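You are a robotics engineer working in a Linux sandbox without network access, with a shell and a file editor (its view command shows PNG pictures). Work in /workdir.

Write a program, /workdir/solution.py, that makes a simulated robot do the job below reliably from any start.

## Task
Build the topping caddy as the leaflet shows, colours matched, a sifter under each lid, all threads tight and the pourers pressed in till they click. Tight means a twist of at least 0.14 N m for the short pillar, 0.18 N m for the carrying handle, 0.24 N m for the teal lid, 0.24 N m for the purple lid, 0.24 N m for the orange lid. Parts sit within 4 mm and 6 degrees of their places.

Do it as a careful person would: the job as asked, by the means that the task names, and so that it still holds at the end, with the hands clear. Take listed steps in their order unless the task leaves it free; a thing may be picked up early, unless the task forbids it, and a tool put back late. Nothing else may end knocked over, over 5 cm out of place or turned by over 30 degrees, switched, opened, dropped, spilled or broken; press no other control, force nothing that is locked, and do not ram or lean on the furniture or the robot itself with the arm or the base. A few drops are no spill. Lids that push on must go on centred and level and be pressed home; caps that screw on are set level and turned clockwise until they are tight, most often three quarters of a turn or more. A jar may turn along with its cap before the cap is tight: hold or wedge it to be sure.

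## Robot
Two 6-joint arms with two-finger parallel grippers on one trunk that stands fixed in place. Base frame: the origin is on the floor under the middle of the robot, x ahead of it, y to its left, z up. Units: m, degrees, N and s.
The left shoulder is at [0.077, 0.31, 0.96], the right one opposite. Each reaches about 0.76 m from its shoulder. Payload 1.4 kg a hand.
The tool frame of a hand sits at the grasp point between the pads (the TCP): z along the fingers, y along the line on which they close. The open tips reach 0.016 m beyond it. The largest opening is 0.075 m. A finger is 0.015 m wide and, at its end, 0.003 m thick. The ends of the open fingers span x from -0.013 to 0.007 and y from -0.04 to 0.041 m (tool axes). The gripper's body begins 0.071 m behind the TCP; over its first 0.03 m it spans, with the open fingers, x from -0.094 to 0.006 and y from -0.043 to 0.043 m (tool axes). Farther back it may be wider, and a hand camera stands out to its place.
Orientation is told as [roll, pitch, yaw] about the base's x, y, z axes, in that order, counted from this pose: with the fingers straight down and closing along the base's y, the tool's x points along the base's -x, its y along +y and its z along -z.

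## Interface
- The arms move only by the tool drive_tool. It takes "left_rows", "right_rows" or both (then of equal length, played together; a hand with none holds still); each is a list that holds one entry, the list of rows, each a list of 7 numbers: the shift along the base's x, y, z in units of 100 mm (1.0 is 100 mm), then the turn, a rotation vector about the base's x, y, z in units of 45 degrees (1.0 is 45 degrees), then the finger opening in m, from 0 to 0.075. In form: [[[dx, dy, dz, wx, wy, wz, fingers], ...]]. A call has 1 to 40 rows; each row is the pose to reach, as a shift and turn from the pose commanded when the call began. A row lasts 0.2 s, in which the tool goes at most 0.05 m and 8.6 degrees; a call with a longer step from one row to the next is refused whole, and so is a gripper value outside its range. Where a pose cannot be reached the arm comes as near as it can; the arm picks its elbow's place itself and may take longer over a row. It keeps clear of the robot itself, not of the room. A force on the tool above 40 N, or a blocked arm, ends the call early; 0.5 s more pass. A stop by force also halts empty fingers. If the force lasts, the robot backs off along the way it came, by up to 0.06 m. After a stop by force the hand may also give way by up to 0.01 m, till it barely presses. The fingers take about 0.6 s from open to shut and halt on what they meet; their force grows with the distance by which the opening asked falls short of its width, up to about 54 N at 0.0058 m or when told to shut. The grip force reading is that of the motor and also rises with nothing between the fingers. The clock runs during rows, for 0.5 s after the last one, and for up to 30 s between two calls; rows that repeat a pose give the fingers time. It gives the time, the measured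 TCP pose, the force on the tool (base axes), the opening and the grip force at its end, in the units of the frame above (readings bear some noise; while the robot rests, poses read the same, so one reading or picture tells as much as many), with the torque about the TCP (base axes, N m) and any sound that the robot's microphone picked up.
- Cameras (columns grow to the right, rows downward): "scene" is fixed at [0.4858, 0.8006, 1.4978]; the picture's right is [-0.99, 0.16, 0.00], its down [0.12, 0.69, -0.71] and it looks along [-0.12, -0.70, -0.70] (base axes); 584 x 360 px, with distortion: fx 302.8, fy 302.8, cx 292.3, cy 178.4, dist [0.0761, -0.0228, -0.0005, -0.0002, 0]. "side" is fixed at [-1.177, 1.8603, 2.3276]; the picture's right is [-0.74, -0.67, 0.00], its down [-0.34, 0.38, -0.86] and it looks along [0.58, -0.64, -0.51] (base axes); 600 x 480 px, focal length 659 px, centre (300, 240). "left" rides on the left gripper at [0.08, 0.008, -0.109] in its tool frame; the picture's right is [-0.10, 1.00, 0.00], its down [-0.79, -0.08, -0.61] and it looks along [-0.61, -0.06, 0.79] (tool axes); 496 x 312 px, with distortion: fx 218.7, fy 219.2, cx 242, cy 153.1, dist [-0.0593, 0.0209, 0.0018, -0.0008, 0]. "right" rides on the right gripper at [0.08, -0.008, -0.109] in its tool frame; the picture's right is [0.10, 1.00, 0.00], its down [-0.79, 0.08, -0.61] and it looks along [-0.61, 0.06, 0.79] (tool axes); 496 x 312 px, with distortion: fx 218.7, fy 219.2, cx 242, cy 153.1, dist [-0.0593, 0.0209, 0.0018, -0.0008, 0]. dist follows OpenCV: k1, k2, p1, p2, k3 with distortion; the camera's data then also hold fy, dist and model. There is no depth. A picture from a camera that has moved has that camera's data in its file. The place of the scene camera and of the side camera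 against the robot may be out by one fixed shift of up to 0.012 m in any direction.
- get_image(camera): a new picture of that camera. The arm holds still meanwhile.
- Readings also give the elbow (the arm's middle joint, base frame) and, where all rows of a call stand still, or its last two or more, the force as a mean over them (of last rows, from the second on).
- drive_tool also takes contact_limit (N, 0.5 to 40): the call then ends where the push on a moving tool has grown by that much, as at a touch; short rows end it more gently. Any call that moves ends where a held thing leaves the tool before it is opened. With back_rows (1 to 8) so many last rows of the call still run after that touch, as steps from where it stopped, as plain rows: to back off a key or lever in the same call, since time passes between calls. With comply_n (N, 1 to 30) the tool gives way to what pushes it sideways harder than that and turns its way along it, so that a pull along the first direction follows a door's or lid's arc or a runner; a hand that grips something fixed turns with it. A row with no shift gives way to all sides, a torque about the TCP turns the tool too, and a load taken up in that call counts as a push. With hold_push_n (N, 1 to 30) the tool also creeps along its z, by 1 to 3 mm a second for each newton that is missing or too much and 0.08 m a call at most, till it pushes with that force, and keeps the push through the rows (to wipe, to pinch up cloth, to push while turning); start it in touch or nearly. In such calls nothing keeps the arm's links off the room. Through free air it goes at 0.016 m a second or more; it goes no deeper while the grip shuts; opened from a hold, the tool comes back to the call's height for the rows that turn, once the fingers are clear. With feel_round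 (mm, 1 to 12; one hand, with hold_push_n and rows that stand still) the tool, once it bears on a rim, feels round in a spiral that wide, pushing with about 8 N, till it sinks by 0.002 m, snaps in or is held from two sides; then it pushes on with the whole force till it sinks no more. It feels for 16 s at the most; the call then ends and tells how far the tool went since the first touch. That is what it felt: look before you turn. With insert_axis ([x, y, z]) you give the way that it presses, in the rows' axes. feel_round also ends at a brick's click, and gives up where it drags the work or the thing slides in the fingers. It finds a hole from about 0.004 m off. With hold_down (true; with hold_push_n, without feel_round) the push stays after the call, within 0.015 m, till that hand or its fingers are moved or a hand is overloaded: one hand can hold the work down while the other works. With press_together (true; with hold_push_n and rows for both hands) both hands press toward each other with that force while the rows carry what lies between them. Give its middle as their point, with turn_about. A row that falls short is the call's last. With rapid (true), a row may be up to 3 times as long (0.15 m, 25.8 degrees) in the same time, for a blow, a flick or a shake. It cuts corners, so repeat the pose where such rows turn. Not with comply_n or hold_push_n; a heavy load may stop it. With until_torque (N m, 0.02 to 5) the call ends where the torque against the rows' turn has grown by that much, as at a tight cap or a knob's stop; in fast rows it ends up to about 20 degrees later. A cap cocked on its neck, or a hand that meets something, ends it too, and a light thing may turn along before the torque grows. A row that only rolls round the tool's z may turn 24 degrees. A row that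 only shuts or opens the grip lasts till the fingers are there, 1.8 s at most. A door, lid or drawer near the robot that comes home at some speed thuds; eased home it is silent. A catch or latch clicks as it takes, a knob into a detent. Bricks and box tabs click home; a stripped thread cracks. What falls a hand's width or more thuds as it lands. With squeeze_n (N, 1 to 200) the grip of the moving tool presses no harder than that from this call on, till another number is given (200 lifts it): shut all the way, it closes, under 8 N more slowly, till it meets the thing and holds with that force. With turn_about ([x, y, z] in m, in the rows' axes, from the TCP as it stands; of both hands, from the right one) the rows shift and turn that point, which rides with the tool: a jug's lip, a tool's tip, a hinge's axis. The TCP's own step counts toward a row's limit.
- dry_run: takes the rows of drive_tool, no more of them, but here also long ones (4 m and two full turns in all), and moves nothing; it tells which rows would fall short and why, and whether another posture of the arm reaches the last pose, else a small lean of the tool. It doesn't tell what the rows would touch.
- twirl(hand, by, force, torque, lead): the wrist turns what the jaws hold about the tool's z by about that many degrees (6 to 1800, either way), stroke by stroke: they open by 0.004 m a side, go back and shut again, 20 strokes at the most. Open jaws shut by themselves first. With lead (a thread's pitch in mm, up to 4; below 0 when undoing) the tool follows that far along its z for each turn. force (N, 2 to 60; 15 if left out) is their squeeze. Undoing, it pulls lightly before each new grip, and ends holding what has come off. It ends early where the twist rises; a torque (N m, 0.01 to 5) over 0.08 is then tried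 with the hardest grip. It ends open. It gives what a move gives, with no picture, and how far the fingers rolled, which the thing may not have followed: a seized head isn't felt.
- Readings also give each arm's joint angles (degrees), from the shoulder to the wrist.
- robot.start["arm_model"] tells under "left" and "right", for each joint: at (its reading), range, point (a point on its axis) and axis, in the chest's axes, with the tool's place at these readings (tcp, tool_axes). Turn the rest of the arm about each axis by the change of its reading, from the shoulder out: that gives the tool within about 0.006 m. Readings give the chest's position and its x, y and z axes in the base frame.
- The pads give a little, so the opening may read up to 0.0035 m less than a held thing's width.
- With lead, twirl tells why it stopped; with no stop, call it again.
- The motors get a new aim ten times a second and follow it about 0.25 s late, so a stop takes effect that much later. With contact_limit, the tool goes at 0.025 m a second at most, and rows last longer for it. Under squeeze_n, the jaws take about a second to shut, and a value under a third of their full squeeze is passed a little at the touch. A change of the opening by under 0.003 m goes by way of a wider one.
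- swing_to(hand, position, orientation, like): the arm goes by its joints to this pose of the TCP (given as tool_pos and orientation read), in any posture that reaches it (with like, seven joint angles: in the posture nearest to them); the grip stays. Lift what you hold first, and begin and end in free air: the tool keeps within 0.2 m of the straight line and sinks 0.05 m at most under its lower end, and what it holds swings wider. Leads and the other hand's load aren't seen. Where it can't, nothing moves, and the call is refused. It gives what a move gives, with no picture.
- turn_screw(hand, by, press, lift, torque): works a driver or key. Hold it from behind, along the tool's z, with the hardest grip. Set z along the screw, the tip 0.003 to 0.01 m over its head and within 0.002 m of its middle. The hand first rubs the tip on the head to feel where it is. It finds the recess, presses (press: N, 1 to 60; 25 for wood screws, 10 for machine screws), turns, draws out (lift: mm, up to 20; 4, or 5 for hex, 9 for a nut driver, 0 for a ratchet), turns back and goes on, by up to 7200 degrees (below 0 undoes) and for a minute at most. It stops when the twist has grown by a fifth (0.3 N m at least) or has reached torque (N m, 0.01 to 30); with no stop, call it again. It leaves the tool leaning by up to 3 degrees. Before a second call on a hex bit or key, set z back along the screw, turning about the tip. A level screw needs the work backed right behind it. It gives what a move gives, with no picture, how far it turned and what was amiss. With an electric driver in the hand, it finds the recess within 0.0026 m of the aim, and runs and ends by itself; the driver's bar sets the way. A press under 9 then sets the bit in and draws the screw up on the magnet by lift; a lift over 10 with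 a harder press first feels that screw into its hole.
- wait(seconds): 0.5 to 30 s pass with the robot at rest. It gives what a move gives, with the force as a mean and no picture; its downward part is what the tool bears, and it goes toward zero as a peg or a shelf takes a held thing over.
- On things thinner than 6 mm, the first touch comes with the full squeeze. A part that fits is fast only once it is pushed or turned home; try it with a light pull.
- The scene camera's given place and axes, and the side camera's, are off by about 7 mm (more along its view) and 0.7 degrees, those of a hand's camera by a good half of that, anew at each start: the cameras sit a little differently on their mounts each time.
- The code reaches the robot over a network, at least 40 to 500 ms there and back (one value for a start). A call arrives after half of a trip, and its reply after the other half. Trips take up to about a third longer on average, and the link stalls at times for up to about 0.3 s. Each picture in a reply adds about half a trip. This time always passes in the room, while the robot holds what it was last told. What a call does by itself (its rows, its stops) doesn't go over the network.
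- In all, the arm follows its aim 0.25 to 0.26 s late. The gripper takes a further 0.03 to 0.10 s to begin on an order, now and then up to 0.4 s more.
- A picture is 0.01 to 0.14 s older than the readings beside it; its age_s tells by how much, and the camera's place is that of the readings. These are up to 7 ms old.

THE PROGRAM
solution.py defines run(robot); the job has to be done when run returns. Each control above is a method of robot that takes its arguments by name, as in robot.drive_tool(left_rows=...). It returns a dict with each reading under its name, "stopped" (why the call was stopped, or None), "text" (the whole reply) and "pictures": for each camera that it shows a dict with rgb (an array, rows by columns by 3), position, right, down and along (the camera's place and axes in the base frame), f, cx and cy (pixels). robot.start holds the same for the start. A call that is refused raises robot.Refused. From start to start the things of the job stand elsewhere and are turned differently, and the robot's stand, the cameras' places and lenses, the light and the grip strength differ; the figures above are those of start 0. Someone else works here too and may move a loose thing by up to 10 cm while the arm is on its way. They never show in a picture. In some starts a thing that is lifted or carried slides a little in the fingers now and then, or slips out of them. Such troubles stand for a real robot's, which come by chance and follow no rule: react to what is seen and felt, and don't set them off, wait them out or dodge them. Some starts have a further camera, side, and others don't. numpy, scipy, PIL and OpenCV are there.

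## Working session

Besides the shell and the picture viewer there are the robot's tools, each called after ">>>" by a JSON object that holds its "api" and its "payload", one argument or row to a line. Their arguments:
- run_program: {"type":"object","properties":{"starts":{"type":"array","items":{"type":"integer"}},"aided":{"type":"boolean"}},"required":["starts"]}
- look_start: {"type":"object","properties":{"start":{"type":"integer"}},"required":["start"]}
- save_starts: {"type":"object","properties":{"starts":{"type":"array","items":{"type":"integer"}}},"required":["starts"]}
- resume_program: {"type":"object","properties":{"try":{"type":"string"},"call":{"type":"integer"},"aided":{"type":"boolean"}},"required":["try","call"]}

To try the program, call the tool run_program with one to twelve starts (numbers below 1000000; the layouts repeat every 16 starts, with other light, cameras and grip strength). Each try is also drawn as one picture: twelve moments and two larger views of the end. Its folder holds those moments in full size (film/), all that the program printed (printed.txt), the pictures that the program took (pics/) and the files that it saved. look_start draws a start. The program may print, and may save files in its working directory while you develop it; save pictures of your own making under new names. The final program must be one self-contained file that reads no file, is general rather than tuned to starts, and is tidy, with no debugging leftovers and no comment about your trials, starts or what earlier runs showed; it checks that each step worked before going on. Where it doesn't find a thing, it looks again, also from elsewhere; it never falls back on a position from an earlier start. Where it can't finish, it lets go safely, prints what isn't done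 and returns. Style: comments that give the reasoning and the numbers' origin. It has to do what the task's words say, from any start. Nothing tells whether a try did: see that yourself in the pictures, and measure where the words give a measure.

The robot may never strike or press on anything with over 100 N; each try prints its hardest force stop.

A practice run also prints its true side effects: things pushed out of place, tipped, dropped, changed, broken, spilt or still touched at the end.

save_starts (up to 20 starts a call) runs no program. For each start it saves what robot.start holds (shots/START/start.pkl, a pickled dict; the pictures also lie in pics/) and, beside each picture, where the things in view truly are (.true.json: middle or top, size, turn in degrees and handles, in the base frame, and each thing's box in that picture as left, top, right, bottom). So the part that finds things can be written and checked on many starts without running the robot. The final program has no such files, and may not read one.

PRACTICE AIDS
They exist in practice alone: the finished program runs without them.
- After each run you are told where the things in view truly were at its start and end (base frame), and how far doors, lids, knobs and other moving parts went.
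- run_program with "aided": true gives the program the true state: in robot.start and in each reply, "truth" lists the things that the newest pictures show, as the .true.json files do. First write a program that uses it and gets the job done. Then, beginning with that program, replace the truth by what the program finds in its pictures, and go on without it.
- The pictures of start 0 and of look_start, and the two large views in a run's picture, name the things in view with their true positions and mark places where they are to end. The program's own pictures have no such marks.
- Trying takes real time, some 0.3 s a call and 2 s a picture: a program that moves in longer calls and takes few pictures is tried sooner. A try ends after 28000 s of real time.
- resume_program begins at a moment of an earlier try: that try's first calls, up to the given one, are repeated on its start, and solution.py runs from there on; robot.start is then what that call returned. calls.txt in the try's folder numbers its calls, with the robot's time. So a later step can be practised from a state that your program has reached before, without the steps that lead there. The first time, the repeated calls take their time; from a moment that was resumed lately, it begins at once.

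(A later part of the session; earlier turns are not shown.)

>>> {"api": "run_program", "payload": {
  "starts": [41,42,43,44,45,46,47,48,49,50,51,52],
  "aided": true
}}

```text
start 41: the program ran to its end; ended at 1703 s after 746 calls; force stops 0; side effects: none; picture: runs/036_start41/film.png
truly, at the start (base frame, m): caddy base middle [0.543, 0.012, 0.757], turned -87.0 degrees; guard plate middle [0.625, 0.279, 0.751], turned -85.0 degrees; green cruet middle [0.608, -0.256, 0.807], turned -98.0 degrees; red cruet middle [0.605, -0.368, 0.807], turned -107.0 degrees; yellow cruet middle [0.665, -0.17, 0.807], turned -136.0 degrees; teal shaker middle [0.48, 0.309, 0.784], turned -88.0 degrees; sifter insert middle [0.336, 0.092, 0.749], turned -85.0 degrees; purple shaker middle [0.461, 0.379, 0.784], turned -85.0 degrees; sifter insert middle [0.345, 0.192, 0.749], turned -54.0 degrees; orange shaker middle [0.438, 0.225, 0.784], turned -58.0 degrees; sifter insert middle [0.375, 0.352, 0.749], turned -57.0 degrees; short pillar middle [0.41, -0.104, 0.768], turned -72.0 degrees; carrying handle middle [0.535, -0.37, 0.813], turned -90.0 degrees; green pourer middle [0.535, -0.31, 0.776], turned -90.0 degrees; red pourer middle [0.535, -0.19, 0.776], turned -90.0 degrees; yellow pourer middle [0.535, -0.25, 0.776], turned -90.0 degrees
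truly, at the end (base frame, m): caddy base middle [0.438, -0.011, 0.757], turned -109.0 degrees; guard plate middle [0.438, -0.011, 0.801], turned -109.0 degrees; green cruet middle [0.511, 0.045, 0.819], turned -20.0 degrees; red cruet middle [0.486, -0.027, 0.819], turned 75.0 degrees; yellow cruet middle [0.461, -0.102, 0.819], turned -121.0 degrees; teal shaker middle [0.415, 0.08, 0.796], turned 18.0 degrees; sifter insert middle [0.388, 0.008, 0.841], turned 38.0 degrees; purple shaker middle [0.388, 0.008, 0.796], turned 39.0 degrees; sifter insert middle [0.362, -0.068, 0.841], turned -53.0 degrees; orange shaker middle [0.362, -0.068, 0.796], turned 0.0 degrees; sifter insert middle [0.415, 0.08, 0.841], turned -33.0 degrees; carrying handle middle [0.438, -0.011, 0.879], turned -30.0 degrees; green pourer middle [0.511, 0.045, 0.903], turned -6.0 degrees; red pourer middle [0.486, -0.027, 0.903], turned -77.0 degrees; yellow pourer middle [0.461, -0.102, 0.903], turned -69.0 degrees; teal lid middle [0.415, 0.08, 0.842], turned -109.0 degrees
ok

start 42: the program ran to its end; ended at 1688 s after 766 calls; force stops 0; side effects: none; picture: runs/036_start42/film.png
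truly, at the start (base frame, m): caddy base middle [0.534, 0.025, 0.757], turned -102.0 degrees; guard plate middle [0.62, 0.331, 0.751], turned -71.0 degrees; green cruet middle [0.63, -0.276, 0.807], turned -123.0 degrees; red cruet middle [0.725, -0.362, 0.807], turned -109.0 degrees; yellow cruet middle [0.657, -0.159, 0.807], turned -108.0 degrees; teal shaker middle [0.433, 0.305, 0.784], turned -67.0 degrees; sifter insert middle [0.349, 0.191, 0.749], turned -96.0 degrees; purple shaker middle [0.452, 0.439, 0.784], turned -95.0 degrees; sifter insert middle [0.358, 0.266, 0.749], turned -97.0 degrees; orange shaker middle [0.42, 0.2, 0.784], turned -82.0 degrees; sifter insert middle [0.364, 0.419, 0.749], turned -52.0 degrees; short pillar middle [0.363, -0.127, 0.768], turned -76.0 degrees; carrying handle middle [0.535, -0.37, 0.813], turned -90.0 degrees; green pourer middle [0.535, -0.31, 0.776], turned -90.0 degrees; red pourer middle [0.535, -0.19, 0.776], turned -90.0 degrees; yellow pourer middle [0.535, -0.25, 0.776], turned -90.0 degrees
truly, at the end (base frame, m): caddy base middle [0.431, -0.026, 0.757], turned -104.0 degrees; guard plate middle [0.432, -0.026, 0.801], turned -104.0 degrees; green cruet middle [0.499, 0.036, 0.819], turned -44.0 degrees; red cruet middle [0.481, -0.037, 0.819], turned 25.0 degrees; yellow cruet middle [0.463, -0.116, 0.819], turned -96.0 degrees; teal shaker middle [0.401, 0.063, 0.796], turned 42.0 degrees; sifter insert middle [0.379, -0.013, 0.841], turned 7.0 degrees; purple shaker middle [0.379, -0.012, 0.796], turned -1.0 degrees; sifter insert middle [0.362, -0.089, 0.841], turned -103.0 degrees; orange shaker middle [0.363, -0.089, 0.796], turned -9.0 degrees; sifter insert middle [0.401, 0.062, 0.841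], turned 8.0 degrees; short pillar middle [0.431, -0.026, 0.793], turned -9.0 degrees; carrying handle middle [0.431, -0.026, 0.879], turned -61.0 degrees; green pourer middle [0.499, 0.036, 0.903], turned -50.0 degrees; red pourer middle [0.481, -0.037, 0.903], turned -86.0 degrees; yellow pourer middle [0.463, -0.116, 0.903], turned -71.0 degrees
ok

start 43: the program ran to its end; ended at 1939 s after 827 calls; force stops 0; side effects: none; picture: runs/036_start43/film.png
truly, at the start (base frame, m): caddy base middle [0.506, 0.072, 0.757], turned -99.0 degrees; guard plate middle [0.586, 0.386, 0.751], turned -81.0 degrees; green cruet middle [0.632, -0.233, 0.807], turned -100.0 degrees; red cruet middle [0.756, -0.21, 0.807], turned -140.0 degrees; yellow cruet middle [0.674, -0.041, 0.807], turned -120.0 degrees; teal shaker middle [0.431, 0.337, 0.784], turned -76.0 degrees; sifter insert middle [0.329, 0.248, 0.749], turned -87.0 degrees; purple shaker middle [0.431, 0.461, 0.784], turned -74.0 degrees; sifter insert middle [0.349, 0.332, 0.749], turned -56.0 degrees; orange shaker middle [0.43, 0.26, 0.784], turned -64.0 degrees; sifter insert middle [0.354, 0.434, 0.749], turned -46.0 degrees; short pillar middle [0.412, -0.1, 0.768], turned -78.0 degrees; carrying handle middle [0.535, -0.32, 0.813], turned -90.0 degrees; green pourer middle [0.535, -0.26, 0.776], turned -90.0 degrees; red pourer middle [0.535, -0.14, 0.776], turned -90.0 degrees; yellow pourer middle [0.535, -0.2, 0.776], turned -90.0 degrees
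truly, at the end (base frame, m): caddy base middle [0.449, -0.027, 0.757], turned -114.0 degrees; guard plate middle [0.448, -0.027, 0.801], turned -113.0 degrees; green cruet middle [0.526, 0.024, 0.819], turned -36.0 degrees; red cruet middle [0.496, -0.048, 0.819], turned -37.0 degrees; yellow cruet middle [0.466, -0.12, 0.819], turned -127.0 degrees; teal shaker middle [0.434, 0.065, 0.796], turned -53.0 degrees; sifter insert middle [0.542, 0.209, 0.749], turned 17.0 degrees; purple shaker middle [0.402, -0.007, 0.796], turned -56.0 degrees; sifter insert middle [0.402, -0.008, 0.841], turned -57.0 degrees; orange shaker middle [0.369, -0.078, 0.796], turned -54.0 degrees; sifter insert middle [0.37, -0.078, 0.841], turned -122.0 degrees; short pillar middle [0.449, -0.027, 0.793], turned -33.0 degrees; carrying handle middle [0.449, -0.027, 0.879], turned -61.0 degrees; green pourer middle [0.526, 0.024, 0.903], turned -69.0 degrees; red pourer middle [0.496, -0.048, 0.903], turned -126.0 degrees; yellow pourer middle [0.466, -0.12, 0.903], turned -90.0 degrees
ok

start 44: the program ran to its end; ended at 1840 s after 885 calls; force stops 0; side effects: none; picture: runs/036_start44/film.png
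truly, at the start (base frame, m): caddy base middle [0.476, 0.074, 0.757], turned -79.0 degrees; guard plate middle [0.575, 0.355, 0.751], turned -88.0 degrees; green cruet middle [0.639, -0.204, 0.807], turned -124.0 degrees; red cruet middle [0.707, -0.306, 0.807], turned -125.0 degrees; yellow cruet middle [0.684, -0.114, 0.807], turned -142.0 degrees; teal shaker middle [0.44, 0.376, 0.784], turned -77.0 degrees; sifter insert middle [0.345, 0.263, 0.749], turned -101.0 degrees; purple shaker middle [0.429, 0.454, 0.784], turned -72.0 degrees; sifter insert middle [0.361, 0.357, 0.749], turned -81.0 degrees; orange shaker middle [0.432, 0.26, 0.784], turned -63.0 degrees; sifter insert middle [0.353, 0.43, 0.749], turned -50.0 degrees; short pillar middle [0.351, -0.155, 0.768], turned -70.0 degrees; carrying handle middle [0.535, -0.32, 0.813], turned -90.0 degrees; green pourer middle [0.535, -0.26, 0.776], turned -90.0 degrees; red pourer middle [0.535, -0.14, 0.776], turned -90.0 degrees; yellow pourer middle [0.535, -0.2, 0.776], turned -90.0 degrees
truly, at the end (base frame, m): caddy base middle [0.362, -0.047, 0.757], turned -111.0 degrees; guard plate middle [0.362, -0.047, 0.801], turned -111.0 degrees; green cruet middle [0.438, 0.005, 0.819], turned -60.0 degrees; red cruet middle [0.409, -0.067, 0.819], turned -20.0 degrees; yellow cruet middle [0.38, -0.139, 0.819], turned -133.0 degrees; teal shaker middle [0.34, 0.044, 0.796], turned 8.0 degrees; purple shaker middle [0.315, -0.029, 0.796], turned 32.0 degrees; sifter insert middle [0.285, -0.103, 0.841], turned -59.0 degrees; orange shaker middle [0.286, -0.103, 0.796], turned 64.0 degrees; sifter insert middle [0.315, -0.029, 0.841], turned -32.0 degrees; short pillar middle [0.362, -0.047,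 0.793], turned 110.0 degrees; carrying handle middle [0.362, -0.047, 0.879], turned -70.0 degrees; green pourer middle [0.438, 0.005, 0.903], turned -25.0 degrees; red pourer middle [0.409, -0.067, 0.903], turned -120.0 degrees; yellow pourer middle [0.38, -0.139, 0.903], turned -76.0 degrees; teal lid middle [0.34, 0.044, 0.842], turned -16.0 degrees
ok

start 45: the program ran to its end; ended at 1935 s after 930 calls; force stops 0; side effects: none; picture: runs/036_start45/film.png
truly, at the start (base frame, m): caddy base middle [0.522, 0.073, 0.757], turned -84.0 degrees; guard plate middle [0.575, 0.357, 0.751], turned -89.0 degrees; green cruet middle [0.69, -0.212, 0.807], turned -95.0 degrees; red cruet middle [0.679, -0.318, 0.807], turned -129.0 degrees; yellow cruet middle [0.668, -0.072, 0.807], turned -85.0 degrees; teal shaker middle [0.436, 0.371, 0.784], turned -82.0 degrees; sifter insert middle [0.339, 0.211, 0.749], turned -92.0 degrees; purple shaker middle [0.444, 0.486, 0.784], turned -83.0 degrees; sifter insert middle [0.336, 0.356, 0.749], turned -71.0 degrees; orange shaker middle [0.427, 0.298, 0.784], turned -69.0 degrees; sifter insert middle [0.366, 0.468, 0.749], turned -44.0 degrees; short pillar middle [0.363, -0.129, 0.768], turned -54.0 degrees; carrying handle middle [0.535, -0.32, 0.813], turned -90.0 degrees; green pourer middle [0.535, -0.26, 0.776], turned -90.0 degrees; red pourer middle [0.535, -0.14, 0.776], turned -90.0 degrees; yellow pourer middle [0.535, -0.2, 0.776], turned -90.0 degrees
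truly, at the end (base frame, m): caddy base middle [0.45, 0.006, 0.757], turned -130.0 degrees; guard plate middle [0.45, 0.006, 0.801], turned -130.0 degrees; green cruet middle [0.54, 0.032, 0.819], turned 0.0 degrees; red cruet middle [0.489, -0.028, 0.819], turned 20.0 degrees; yellow cruet middle [0.44, -0.073, 0.824], turned -68.0 degrees; teal shaker middle [0.462, 0.1, 0.796], turned -139.0 degrees; sifter insert middle [0.462, 0.099, 0.841], turned -118.0 degrees; purple shaker middle [0.412, 0.039, 0.796], turned 67.0 degrees; sifter insert middle [0.412, 0.039, 0.841], turned -11.0 degrees; orange shaker middle [0.36, -0.02, 0.796], turned -35.0 degrees; sifter insert middle [0.36, -0.019, 0.841], turned -124.0 degrees; short pillar middle [0.45, 0.006, 0.793], turned -61.0 degrees; carrying handle middle [0.45, 0.006, 0.879], turned -25.0 degrees; green pourer middle [0.54, 0.032, 0.903], turned -54.0 degrees; red pourer middle [0.489, -0.028, 0.903], turned 5.0 degrees; yellow pourer middle [0.441, -0.04, 0.901], turned -65.0 degrees
ok

start 46: the program ran to its end; ended at 1740 s after 891 calls; force stops 0; side effects: none; picture: runs/036_start46/film.png
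truly, at the start (base frame, m): caddy base middle [0.484, 0.078, 0.757], turned -80.0 degrees; guard plate middle [0.57, 0.345, 0.751], turned -90.0 degrees; green cruet middle [0.7, -0.227, 0.807], turned -130.0 degrees; red cruet middle [0.619, -0.297, 0.807], turned -117.0 degrees; yellow cruet middle [0.644, -0.091, 0.807], turned -102.0 degrees; teal shaker middle [0.439, 0.338, 0.784], turned -98.0 degrees; sifter insert middle [0.336, 0.253, 0.749], turned -86.0 degrees; purple shaker middle [0.43, 0.446, 0.784], turned -70.0 degrees; sifter insert middle [0.354, 0.356, 0.749], turned -74.0 degrees; orange shaker middle [0.43, 0.26, 0.784], turned -64.0 degrees; sifter insert middle [0.347, 0.438, 0.749], turned -48.0 degrees; short pillar middle [0.334, -0.128, 0.768], turned -65.0 degrees; carrying handle middle [0.535, -0.32, 0.813], turned -90.0 degrees; green pourer middle [0.535, -0.26, 0.776], turned -90.0 degrees; red pourer middle [0.535, -0.14, 0.776], turned -90.0 degrees; yellow pourer middle [0.535, -0.2, 0.776], turned -90.0 degrees
truly, at the end (base frame, m): caddy base middle [0.431, -0.01, 0.757], turned -103.0 degrees; guard plate middle [0.431, -0.01, 0.801], turned -103.0 degrees; green cruet middle [0.499, 0.055, 0.819], turned -113.0 degrees; red cruet middle [0.482, -0.02, 0.819], turned 52.0 degrees; yellow cruet middle [0.475, -0.09, 0.816], turned -64.0 degrees; teal shaker middle [0.439, 0.338, 0.784], turned -98.0 degrees; sifter insert middle [0.336, 0.253, 0.749], turned -86.0 degrees; purple shaker middle [0.43, 0.446, 0.784], turned -70.0 degrees; sifter insert middle [0.354, 0.356, 0.749], turned -74.0 degrees; orange shaker middle [0.43, 0.26, 0.784], turned -64.0 degrees; sifter insert middle [0.347, 0.438, 0.749], turned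 -48.0 degrees; short pillar middle [0.431, -0.01, 0.793], turned -52.0 degrees; carrying handle middle [0.431, -0.01, 0.879], turned -35.0 degrees; green pourer middle [0.535, -0.26, 0.776], turned -90.0 degrees; red pourer middle [0.535, -0.14, 0.776], turned -90.0 degrees; yellow pourer middle [0.535, -0.2, 0.776], turned -90.0 degrees
RuntimeError('stopped at step 6')

start 47: the program ran to its end; ended at 1810 s after 796 calls; force stops 0; side effects: none; picture: runs/036_start47/film.png
truly, at the start (base frame, m): caddy base middle [0.52, 0.058, 0.757], turned -84.0 degrees; guard plate middle [0.592, 0.387, 0.751], turned -95.0 degrees; green cruet middle [0.752, -0.077, 0.807], turned -111.0 degrees; red cruet middle [0.628, -0.32, 0.807], turned -118.0 degrees; yellow cruet middle [0.615, -0.148, 0.807], turned -113.0 degrees; teal shaker middle [0.432, 0.341, 0.784], turned -64.0 degrees; sifter insert middle [0.351, 0.169, 0.749], turned -102.0 degrees; purple shaker middle [0.443, 0.437, 0.784], turned -58.0 degrees; sifter insert middle [0.349, 0.325, 0.749], turned -82.0 degrees; orange shaker middle [0.432, 0.261, 0.784], turned -56.0 degrees; sifter insert middle [0.35, 0.482, 0.749], turned -37.0 degrees; short pillar middle [0.356, -0.161, 0.768], turned -81.0 degrees; carrying handle middle [0.535, -0.32, 0.813], turned -90.0 degrees; green pourer middle [0.535, -0.26, 0.776], turned -90.0 degrees; red pourer middle [0.535, -0.14, 0.776], turned -90.0 degrees; yellow pourer middle [0.535, -0.2, 0.776], turned -90.0 degrees
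truly, at the end (base frame, m): caddy base middle [0.418, 0.008, 0.757], turned -96.0 degrees; guard plate middle [0.419, 0.008, 0.801], turned -96.0 degrees; green cruet middle [0.477, 0.079, 0.819], turned -115.0 degrees; red cruet middle [0.471, 0.003, 0.819], turned 46.0 degrees; yellow cruet middle [0.461, -0.075, 0.819], turned -100.0 degrees; teal shaker middle [0.376, 0.092, 0.796], turned 35.0 degrees; sifter insert middle [0.366, 0.014, 0.841], turned 77.0 degrees; purple shaker middle [0.367, 0.014, 0.796], turned 85.0 degrees; sifter insert middle [0.36, -0.063, 0.841], turned -75.0 degrees; orange shaker middle [0.359, -0.063, 0.796], turned 15.0 degrees; sifter insert middle [0.376, 0.093, 0.841], turned -10.0 degrees; short pillar middle [0.418, 0.008, 0.793], turned -18.0 degrees; carrying handle middle [0.418, 0.008, 0.879], turned -40.0 degrees; green pourer middle [0.477, 0.079, 0.903], turned -52.0 degrees; red pourer middle [0.471, 0.003, 0.903], turned -73.0 degrees; yellow pourer middle [0.461, -0.075, 0.903], turned -74.0 degrees
ok

start 48: the program ran to its end; ended at 1541 s after 733 calls; force stops 0; side effects: none; picture: runs/036_start48/film.png
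truly, at the start (base frame, m): caddy base middle [0.478, 0.062, 0.757], turned -89.0 degrees; guard plate middle [0.589, 0.401, 0.751], turned -92.0 degrees; green cruet middle [0.737, -0.113, 0.807], turned -141.0 degrees; red cruet middle [0.732, -0.255, 0.807], turned -139.0 degrees; yellow cruet middle [0.621, -0.153, 0.807], turned -144.0 degrees; teal shaker middle [0.45, 0.37, 0.784], turned -66.0 degrees; sifter insert middle [0.342, 0.268, 0.749], turned -85.0 degrees; purple shaker middle [0.449, 0.497, 0.784], turned -83.0 degrees; sifter insert middle [0.349, 0.351, 0.749], turned -70.0 degrees; orange shaker middle [0.423, 0.251, 0.784], turned -62.0 degrees; sifter insert middle [0.371, 0.483, 0.749], turned -46.0 degrees; short pillar middle [0.449, -0.102, 0.768], turned -113.0 degrees; carrying handle middle [0.535, -0.32, 0.813], turned -90.0 degrees; green pourer middle [0.535, -0.26, 0.776], turned -90.0 degrees; red pourer middle [0.535, -0.14, 0.776], turned -90.0 degrees; yellow pourer middle [0.535, -0.2, 0.776], turned -90.0 degrees
truly, at the end (base frame, m): caddy base middle [0.426, -0.011, 0.757], turned -104.0 degrees; guard plate middle [0.426, -0.012, 0.801], turned -104.0 degrees; green cruet middle [0.493, 0.051, 0.819], turned -155.0 degrees; red cruet middle [0.475, -0.025, 0.819], turned -35.0 degrees; yellow cruet middle [0.456, -0.1, 0.819], turned -134.0 degrees; teal shaker middle [0.395, 0.077, 0.796], turned -16.0 degrees; sifter insert middle [0.357, -0.074, 0.841], turned -69.0 degrees; purple shaker middle [0.376, 0.0, 0.796], turned 35.0 degrees; sifter insert middle [0.394, 0.077, 0.841], turned -55.0 degrees; orange shaker middle [0.357, -0.075, 0.796], turned 10.0 degrees; sifter insert middle [0.376, 0.0, 0.841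], turned 0.0 degrees; short pillar middle [0.426, -0.011, 0.793], turned -113.0 degrees; carrying handle middle [0.426, -0.011, 0.879], turned -36.0 degrees; green pourer middle [0.493, 0.051, 0.903], turned -56.0 degrees; red pourer middle [0.475, -0.025, 0.903], turned -98.0 degrees; yellow pourer middle [0.456, -0.1, 0.903], turned -75.0 degrees
ok

start 49: the program ran to its end; ended at 1824 s after 729 calls; force stops 0; side effects: none; picture: runs/036_start49/film.png
truly, at the start (base frame, m): caddy base middle [0.513, 0.073, 0.757], turned -94.0 degrees; guard plate middle [0.595, 0.353, 0.751], turned -102.0 degrees; green cruet middle [0.616, -0.225, 0.807], turned -117.0 degrees; red cruet middle [0.632, -0.351, 0.807], turned -82.0 degrees; yellow cruet middle [0.673, -0.06, 0.807], turned -86.0 degrees; teal shaker middle [0.43, 0.373, 0.784], turned -73.0 degrees; sifter insert middle [0.336, 0.276, 0.749], turned -91.0 degrees; purple shaker middle [0.428, 0.464, 0.784], turned -95.0 degrees; sifter insert middle [0.345, 0.343, 0.749], turned -82.0 degrees; orange shaker middle [0.418, 0.255, 0.784], turned -80.0 degrees; sifter insert middle [0.354, 0.454, 0.749], turned -67.0 degrees; short pillar middle [0.432, -0.108, 0.768], turned -56.0 degrees; carrying handle middle [0.535, -0.32, 0.813], turned -90.0 degrees; green pourer middle [0.535, -0.26, 0.776], turned -90.0 degrees; red pourer middle [0.535, -0.14, 0.776], turned -90.0 degrees; yellow pourer middle [0.535, -0.2, 0.776], turned -90.0 degrees
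truly, at the end (base frame, m): caddy base middle [0.433, -0.016, 0.757], turned -106.0 degrees; guard plate middle [0.433, -0.016, 0.801], turned -107.0 degrees; green cruet middle [0.505, 0.044, 0.819], turned -86.0 degrees; red cruet middle [0.482, -0.031, 0.819], turned 89.0 degrees; yellow cruet middle [0.461, -0.106, 0.819], turned -81.0 degrees; teal shaker middle [0.406, 0.074, 0.796], turned -66.0 degrees; sifter insert middle [0.384, -0.001, 0.841], turned 80.0 degrees; purple shaker middle [0.384, -0.001, 0.796], turned 55.0 degrees; sifter insert middle [0.36, -0.075, 0.841], turned -98.0 degrees; orange shaker middle [0.36, -0.075, 0.796], turned -19.0 degrees; sifter insert middle [0.406, 0.074, 0.841], turned -118.0 degrees; short pillar middle [0.433, -0.016, 0.793], turned -39.0 degrees; carrying handle middle [0.433, -0.016, 0.879], turned -47.0 degrees; green pourer middle [0.505, 0.044, 0.903], turned -10.0 degrees; red pourer middle [0.482, -0.031, 0.903], turned -112.0 degrees; yellow pourer middle [0.461, -0.106, 0.903], turned -75.0 degrees
ok

start 50: the program ran to its end; ended at 1636 s after 779 calls; force stops 0; side effects: none; picture: runs/036_start50/film.png
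truly, at the start (base frame, m): caddy base middle [0.498, 0.074, 0.757], turned -106.0 degrees; guard plate middle [0.595, 0.382, 0.751], turned -89.0 degrees; green cruet middle [0.635, -0.225, 0.807], turned -134.0 degrees; red cruet middle [0.733, -0.268, 0.807], turned -112.0 degrees; yellow cruet middle [0.622, -0.125, 0.807], turned -127.0 degrees; teal shaker middle [0.454, 0.342, 0.784], turned -66.0 degrees; sifter insert middle [0.347, 0.252, 0.749], turned -101.0 degrees; purple shaker middle [0.455, 0.497, 0.784], turned -71.0 degrees; sifter insert middle [0.346, 0.35, 0.749], turned -58.0 degrees; orange shaker middle [0.423, 0.265, 0.784], turned -69.0 degrees; sifter insert middle [0.373, 0.464, 0.749], turned -47.0 degrees; short pillar middle [0.331, -0.119, 0.768], turned -54.0 degrees; carrying handle middle [0.535, -0.32, 0.813], turned -90.0 degrees; green pourer middle [0.535, -0.26, 0.776], turned -90.0 degrees; red pourer middle [0.535, -0.14, 0.776], turned -90.0 degrees; yellow pourer middle [0.535, -0.2, 0.776], turned -90.0 degrees
truly, at the end (base frame, m): caddy base middle [0.411, 0.002, 0.757], turned -122.0 degrees; guard plate middle [0.411, 0.002, 0.801], turned -122.0 degrees; green cruet middle [0.495, 0.04, 0.819], turned -90.0 degrees; red cruet middle [0.454, -0.026, 0.819], turned -28.0 degrees; yellow cruet middle [0.413, -0.093, 0.819], turned -108.0 degrees; teal shaker middle [0.409, 0.094, 0.796], turned -5.0 degrees; sifter insert middle [0.409, 0.094, 0.841], turned -63.0 degrees; purple shaker middle [0.367, 0.028, 0.796], turned 55.0 degrees; sifter insert middle [0.368, 0.028, 0.841], turned 13.0 degrees; orange shaker middle [0.326, -0.036, 0.796], turned 57.0 degrees; sifter insert middle [0.326, -0.036,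 0.841], turned -11.0 degrees; carrying handle middle [0.411, 0.002, 0.879], turned -55.0 degrees; green pourer middle [0.495, 0.04, 0.903], turned -57.0 degrees; red pourer middle [0.454, -0.026, 0.903], turned -119.0 degrees; yellow pourer middle [0.413, -0.093, 0.903], turned -71.0 degrees; teal lid middle [0.409, 0.094, 0.842], turned -92.0 degrees
ok

start 51: the program ran to its end; ended at 1890 s after 798 calls; force stops 0; side effects: none; picture: runs/036_start51/film.png
truly, at the start (base frame, m): caddy base middle [0.544, 0.056, 0.757], turned -96.0 degrees; guard plate middle [0.605, 0.382, 0.751], turned -102.0 degrees; green cruet middle [0.719, -0.193, 0.807], turned -79.0 degrees; red cruet middle [0.686, -0.305, 0.807], turned -125.0 degrees; yellow cruet middle [0.641, -0.134, 0.807], turned -110.0 degrees; teal shaker middle [0.427, 0.346, 0.784], turned -64.0 degrees; sifter insert middle [0.381, 0.177, 0.749], turned -104.0 degrees; purple shaker middle [0.431, 0.43, 0.784], turned -56.0 degrees; sifter insert middle [0.353, 0.35, 0.749], turned -70.0 degrees; orange shaker middle [0.44, 0.252, 0.784], turned -34.0 degrees; sifter insert middle [0.352, 0.443, 0.749], turned -52.0 degrees; short pillar middle [0.363, -0.129, 0.768], turned -117.0 degrees; carrying handle middle [0.535, -0.32, 0.813], turned -90.0 degrees; green pourer middle [0.535, -0.26, 0.776], turned -90.0 degrees; red pourer middle [0.535, -0.14, 0.776], turned -90.0 degrees; yellow pourer middle [0.535, -0.2, 0.776], turned -90.0 degrees
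truly, at the end (base frame, m): caddy base middle [0.428, 0.006, 0.757], turned -100.0 degrees; guard plate middle [0.429, 0.006, 0.801], turned -100.0 degrees; green cruet middle [0.491, 0.074, 0.819], turned -70.0 degrees; red cruet middle [0.478, -0.004, 0.819], turned 24.0 degrees; yellow cruet middle [0.465, -0.081, 0.819], turned -98.0 degrees; teal shaker middle [0.392, 0.092, 0.796], turned -20.0 degrees; sifter insert middle [0.376, 0.017, 0.841], turned 23.0 degrees; purple shaker middle [0.376, 0.016, 0.796], turned 47.0 degrees; sifter insert middle [0.365, -0.062, 0.841], turned -83.0 degrees; orange shaker middle [0.364, -0.062, 0.796], turned 49.0 degrees; sifter insert middle [0.392, 0.092, 0.841], turned -66.0 degrees; short pillar middle [0.428, 0.006, 0.793], turned -66.0 degrees; carrying handle middle [0.428, 0.006, 0.879], turned -38.0 degrees; green pourer middle [0.491, 0.074, 0.903], turned -55.0 degrees; red pourer middle [0.478, -0.004, 0.903], turned -74.0 degrees; yellow pourer middle [0.465, -0.081, 0.903], turned -74.0 degrees
ok

start 52: the program ran to its end; ended at 2224 s after 1102 calls; force stops 0; side effects: none; picture: runs/036_start52/film.png
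truly, at the start (base frame, m): caddy base middle [0.478, 0.076, 0.757], turned -89.0 degrees; guard plate middle [0.604, 0.366, 0.751], turned -95.0 degrees; green cruet middle [0.628, -0.234, 0.807], turned -107.0 degrees; red cruet middle [0.746, -0.199, 0.807], turned -98.0 degrees; yellow cruet middle [0.67, -0.054, 0.807], turned -109.0 degrees; teal shaker middle [0.443, 0.371, 0.784], turned -62.0 degrees; sifter insert middle [0.341, 0.209, 0.749], turned -100.0 degrees; purple shaker middle [0.431, 0.472, 0.784], turned -62.0 degrees; sifter insert middle [0.359, 0.339, 0.749], turned -62.0 degrees; orange shaker middle [0.428, 0.249, 0.784], turned -69.0 degrees; sifter insert middle [0.343, 0.42, 0.749], turned -61.0 degrees; short pillar middle [0.371, -0.129, 0.768], turned -57.0 degrees; carrying handle middle [0.535, -0.32, 0.813], turned -90.0 degrees; green pourer middle [0.535, -0.26, 0.776], turned -90.0 degrees; red pourer middle [0.535, -0.14, 0.776], turned -90.0 degrees; yellow pourer middle [0.535, -0.2, 0.776], turned -90.0 degrees
truly, at the end (base frame, m): caddy base middle [0.405, -0.022, 0.757], turned -117.0 degrees; guard plate middle [0.406, -0.022, 0.801], turned -113.0 degrees; green cruet middle [0.485, 0.029, 0.821], turned -38.0 degrees; red cruet middle [0.451, -0.044, 0.819], turned -2.0 degrees; yellow cruet middle [0.577, 0.061, 0.763], turned -31.0 degrees; teal shaker middle [0.443, 0.371, 0.784], turned -62.0 degrees; sifter insert middle [0.341, 0.209, 0.749], turned -100.0 degrees; purple shaker middle [0.431, 0.472, 0.784], turned -62.0 degrees; sifter insert middle [0.359, 0.339, 0.749], turned -62.0 degrees; orange shaker middle [0.428, 0.249, 0.784], turned -69.0 degrees; sifter insert middle [0.343, 0.42, 0.749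], turned -61.0 degrees; short pillar middle [0.405, -0.022, 0.793], turned -61.0 degrees; carrying handle middle [0.405, -0.022, 0.879], turned -64.0 degrees; green pourer middle [0.535, -0.26, 0.776], turned -90.0 degrees; red pourer middle [0.535, -0.14, 0.776], turned -90.0 degrees; yellow pourer middle [0.535, -0.2, 0.776], turned -90.0 degrees
RuntimeError('stopped at step 6')
```

```bash
cd /workdir/runs; for d in 036*; do echo "== $d"; grep -E "TROUBLE|giving up|not done|could not|heard: (thud|crack)|STOPPED" $d/log.txt | cut -c1-170; done
```

```text
== 036_start41
[398] TROUBLE the teal shaker is not where it was
== 036_start42
[158] TROUBLE the plate does not sit right
== 036_start43
[490] TROUBLE the sifter 2 does not go in
[568]     ['heard: thud']
[568] TROUBLE the fingers closed to 0 mm on the purple lid
== 036_start44
[44] TROUBLE the pillar slipped out of the fingers
[165] TROUBLE the caddy is not where it was
[296] TROUBLE the caddy is not where it was
[683] TROUBLE neither arm can take the orange lid to its place
== 036_start45
[242] TROUBLE the caddy is not where it was
[311] TROUBLE the red cruet does not go in
[668] TROUBLE neither arm can take the orange lid to its place
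== 036_start46
[282] TROUBLE the yellow cruet slipped out of the fingers
[407] TROUBLE not found: yellow cruet
[528] TROUBLE not found: yellow cruet
[649] TROUBLE not found: yellow cruet
[770] TROUBLE not found: yellow cruet
giving up: not found: yellow cruet
not done: yellow cruet, red pourer, green pourer, yellow pourer, purple shaker, orange shaker, teal shaker, sifter 1, sifter 2, sifter 3, purple lid, orange lid, teal lid
== 036_start47
[473] TROUBLE the sifter 2 does not go in
== 036_start48
[412] TROUBLE the sifter 1 is not where it was
== 036_start49
== 036_start50
[252] TROUBLE the caddy is not where it was
== 036_start51
[135] TROUBLE the plate is not where it was
[489] TROUBLE the sifter 2 does not go in
== 036_start52
[122] TROUBLE the plate is not where it was
[334] TROUBLE the yellow cruet does not go in
[498] TROUBLE not found: yellow cruet
[649] TROUBLE not found: yellow cruet
[800] TROUBLE not found: yellow cruet
[951] TROUBLE not found: yellow cruet
giving up: not found: yellow cruet
not done: yellow cruet, red pourer, green pourer, yellow pourer, purple shaker, orange shaker, teal shaker, sifter 1, sifter 2, sifter 3, purple lid, orange lid, teal lid
```

```bash
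cd /workdir/runs; awk '/DONE sifter 1/,/DONE purple lid/' 036_start43/log.txt | grep -v "^##" | cut -c1-190 | head -120
```

```text
[434] DONE sifter 1 [-0.2 -0.4  0.2] [374 -17 841] -62.0 0 [374 -16 796] -68.0 0 [424 -27 757] -104.0 0 wall 1469 cpu 50
[434] plan sifter 2 1.00 left h 18 lean 30 head 26 -> -52
[436]    see l sifter 2 24/24 s 0.4 [-0.1 -0.3  0.4 -0.   0.2 -0.1]
[442]    see l base 11/12 s 0.5 [ 0.   0.4 -0.4  0.1  0.  -0. ]
[442]    see l sifter 2 24/24 s 0.4 [ 0.6 -0.9 -0.3 -0.7 -0.1 -0.4]
    doubt 1.00 at 126
[444]    see r base 30/30 s 1.2 [ 1.2  1.3 -1.  -0.  -0.1 -0.1]
[444]    see r sifter 2 20/24 s 0.8 [-4.  -5.1  3.7  1.3  0.9 -0. ]
    doubt 0.70 at 125
[450]    lowered to 0.0 [ 1.6 -1.3  4.3] err [0 0 2]t1 F [-0.4, -0.4, 3.4]
[451]    lowered to 0.0 [0.7 1.5 3.6] err [2 1 1]t1 F [0.2, -0.2, 1.3]
[452]    lowered to 0.0 [0.7 1.6 3.4] err [2 2 1]t1 F [0.4, 0.8, 1.3]
[454]    see l base 12/12 s 0.2 [ 0.2 -0.  -0.  -0.  -0.   0. ]
[454]    see l sifter 2 24/24 s 0.6 [ 1.3 -2.3 -1.4 -1.  -0.5 -0.1]
    doubt 1.56 at 125
[456]    see r base 11/13 s 0.4 [-0.4 -0.1 -0.2  0.   0.  -0. ]
[456]    see r sifter 2 36/44 s 1.2 [-4.  -6.1  2.   0.4 -0.   0. ]
    doubt 0.91 at 56
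[462]    lowered to 0.0 [ 1.3 -3.6  3.7] err [ 2 -2 1]t1 F [-0.2, -0.9, 2.4]
[463]    lowered to 0.0 [0.8 0.1 2.7] err [1 0 0]t1 F [1.6, -1.6, 2.0]
[464]    lowered to 0.0 [0.9 0.1 2.5] err [1 0 0]t1 F [-2.5, 2.9, 0.4]
[466]    see l base 11/12 s 0.5 [ 0.   0.3 -0.3  0.   0.  -0. ]
[466]    see l sifter 2 24/24 s 0.3 [ 1.1 -1.7 -1.3 -0.5 -0.2 -0.1]
    doubt 1.58 at 115
[468]    see r base 10/12 s 0.6 [ 0.3 -0.  -0.1  0.  -0.  -0.1]
[468]    see r sifter 2 35/46 s 0.8 [-4.4 -5.2  1.8  1.7 -1.  -0. ]
    doubt 1.03 at 50
[470]    see r base 16/16 s 1.2 [ 2.4 -0.2 -1.3 -0.  -0.  -0.1]
[470]    see r sifter 2 26/31 s 0.4 [ 1.9 -0.2 -1.1 -0.6  0.   0.1]
    doubt 0.74 at -152
[473]    lowered to 0.0 [ 1.3 -2.7  3.9] err [ 0 -1 1]t1 F [-1.5, 1.9, 2.1]
[474]    lowered to 0.0 [0.7 0.6 3.1] err [1 1 0]t1 F [-1.4, 1.7, 0.1]
[475]    lowered to 0.0 [ 0.6 -0.6  3.4] err [0 0 1]t1 F [1.3, -0.6, 2.0]
[477]    see l base 11/12 s 0.6 [ 0.4  0.1 -0.2  0.  -0.   0. ]
[477]    see l sifter 2 24/24 s 0.4 [ 1.4 -2.2 -1.4 -0.9 -0.  -0.4]
    doubt 1.54 at 127
[479]    see r base 10/10 s 0.3 [ 0.2  0.1 -0.1 -0.  -0.  -0.1]
[479]    see r sifter 2 39/49 s 1.5 [-6.9 -8.6  3.7  2.4 -1.2  0. ]
    doubt 1.26 at -152
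[481]    see r sifter 2 22/26 s 0.7 [ 1.1  2.3 -0.9  1.2 -0.8 -0. ]
    doubt 1.06 at 63
[483]    see r base 34/39 s 1.3 [ 1.8  0.1 -0.5  0.  -0.  -0.2]
[483]    see r sifter 2 24/27 s 0.5 [-4.1 -0.2  2.1 -1.1  0.1  0. ]
[487]    lowered to 0.0 [ 1.7 -2.9  3.9] err [ 1 -1 1]t1 F [-0.4, 0.3, 4.9]
[488]    lowered to 0.0 [ 0.4 -0.2  3.2] err [0 0 1]t1 F [-2.6, 2.2, 0.6]
[489]    lowered to 0.0 [ 0.5 -0.7  3.5] err [0 1 1]t1 F [-1.5, 1.9, 2.1]
the sifter 2 does not go in; trying again
[490] TROUBLE the sifter 2 does not go in
[492]    see l sifter 2 24/24 s 0.3 [ 1.6  0.7 -1.3 -0.3 -0.3  0.1]
[502]    see l sifter 2 24/24 s 1.2 [ 3.1  3.5 -3.5  1.6 -2.   0. ]
[507]    see r base 18/23 s 0.8 [-0.3  0.5 -0.6  0.   0.   0.1]
[508] plan sifter 2 0.98 left h 18 lean 45 head 26 -> -52
[510]    see l sifter 2 24/24 s 0.1 [ 0.1  0.2 -0.1  0.1  0.   0.1]
[516]    see l sifter 2 57/68 s 1.3 [ 3.1 -4.8 -0.8 -1.5 -0.1  0. ]
    doubt 1.33 at 126
[518]    see r base 38/39 s 1.1 [ 0.8 -0.3 -0.2 -0.   0.  -0.2]
[518]    see r sifter 2 21/23 s 0.6 [-0.6 -0.1  0.2 -0.2 -1.5  0. ]
    doubt 0.63 at 129
[522]    lowered to 0.0 [ 2.1 -2.8  3.7] err [ 1 -1 3]t1 F [-0.6, 0.9, 4.3]
[523]    lowered to 0.0 [1.6 0.4 2.8] err [1 1 1]t0 F [-1.2, 0.5, 1.2]
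[524]    lowered to 0.0 [ 0.5 -0.9  2.7] err [1 0 1]t0 F [-0.6, 0.1, 1.4]
[526]    see l sifter 2 62/71 s 0.3 [ 1.4 -1.9 -0.9 -0.5 -0.1 -0. ]
    doubt 1.31 at 125
[528]    see r base 6/12 s 0.2 [-0.1 -0.2 -0.1 -0.   0.  -0. ]
[528]    see r sifter 2 27/29 s 1.2 [ 2.8  3.4 -0.9  0.1 -0.1 -0. ]
    doubt 0.75 at 117
[531]    lowered to 0.0 [ 1.8 -3.   2.7] err [ 1 -2 2]t1 F [-1.1, 1.0, 2.4]
[532]    lowered to 0.0 [ 0.8 -0.2  2. ] err [ 1 -1 0]t0 F [-0.6, -0.5, 2.5]
[536]    see l sifter 2 24/24 s 2.5 [-1.6  2.2  2.9  0.7  0.7 -1.1]
[536] DONE sifter 2 [ 0.2 -0.6  0.4] [356 -91 841] -124.0 0 [355 -91 796] -52.0 0 [424 -27 757] -104.0 0 wall 1904 cpu 65
[536] plan sifter 3 0.75 left h 18 lean 0 head -10 -> -147
[538]    see l base 39/42 s 1.1 [-1.4  0.8  0.   0.1  0.  -0.2]
[538]    see l sifter 3 19/24 s 0.8 [ 1.5 -0.4 -3.1  0.1 -1.9 -0.1]
[544]    see l sifter 3 66/85 s 0.6 [-0.1 -0.  -0.1 -1.2  1.1  0. ]
    doubt 0.72 at -147
[546]    lowered to 0.0 [0.1 0.3 0.6] err [1 1 0]t0 F [0.2, -0.2, 3.0]
[550]    see l sifter 3 62/62 s 0.7 [-0.8 -0.4 -1.9 -1.4 -0.9 -0.1]
[550] DONE sifter 3 [-0.1 -0.1  0. ] [393  59 841] 134.0 0 [393  60 796] -86.0 0 [424 -27 757] -104.0 0 wall 1941 cpu 68
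[550] plan purple lid 0.20 right h 14 lean 0 head -66 -> 162
[553]    see r purple lid 86/87 s 1.8 [-0.2  1.6  0.9  0.9  1.1  0.1]
[560]    see r purple lid 30/32 s 0.5 [-0.  -0.  -0.2 -0.7  0.   0. ]
    doubt 0.74 at 163
[562]    lowered to 12.8 [-0.1 -0.2 10.7] err ? F [0.0, -0.5, 0.2]
[563]    lowered to 3.5 [-0.6 -0.2  2.7] err ? F [-0.1, -0.3, 1.2]
[564]    stroke 118 0.02 [0.5, -2.4, 8.6]  ? [373 -15 796] -67.0 0
[568]     ['heard: thud']
the fingers closed to 0 mm on the purple lid; trying again
[568] TROUBLE the fingers closed to 0 mm on the purple lid
[573]    see r plate 67/101 s 8.1 [24.3  0.4 -0.  -0.  -0.3 -8.6]
[573]    see r red cruet 30/41 s 7.2 [ 12.6  -5.8   3.5   0.9   0.1 -10.1]
[573]    see r purple lid 13/30 s 5.5 [ 19.1  15.2 -10.8   1.9   2.5  -3.9]
[575]    see r purple lid 32/38 s 1.2 [0.2 1.2 0.1 0.3 0.9 0.5]
[577]    see r base 7/11 s 0.8 [-9.2 -0.7 -0.7 -0.   0.  -3.2]
[577]    see r purple lid 63/70 s 4.3 [-1.   1.3  3.8 -0.7 -0.2 -1.7]
[579]    see r base 55/55 s 2.0 [-0.8 -0.3  0.2  0.1  0.2 -0.3]
[580] plan purple lid 0.92 left h 14 lean 52 head -63 -> 19
[582]    see l base 13/15 s 1.7 [ 1.5 -0.9  0.  -0.1 -0.1 -0.2]
[582]    see l purple lid 75/81 s 1.3 [-1.3 -0.1  0.2 -1.3  0.6 -0.1]
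[587]    stroke -77 0.01 [-3.8, 1.3, 7.8]  ? [402  -8 796] -63.0 0
[592]    stroke -100 -0.02 [-2.7, 1.2, 8.4]  ? [402  -8 796] -67.0 0
[597]    stroke -100 0.03 [-4.0, 1.1, 8.0]  ? [402  -8 796] -68.0 1
[602]    stroke -100 -0.01 [-3.6, 1.7, 7.7]  ? [403  -7 796] -151.0 1
[607]    stroke -100 0.04 [-5.4, 3.0, 9.2]  ? [403  -7 796] 74.0 1
[612]    stroke -100 0.02 [-4.1, 1.6, 7.9]  ? [403  -7 796] -60.0 1
[616] DONE purple lid [0. 0. 0.] ? [402  -5 796] -61.0 0 [449 -27 757] -114.0 0 wall 2249 cpu 76
```

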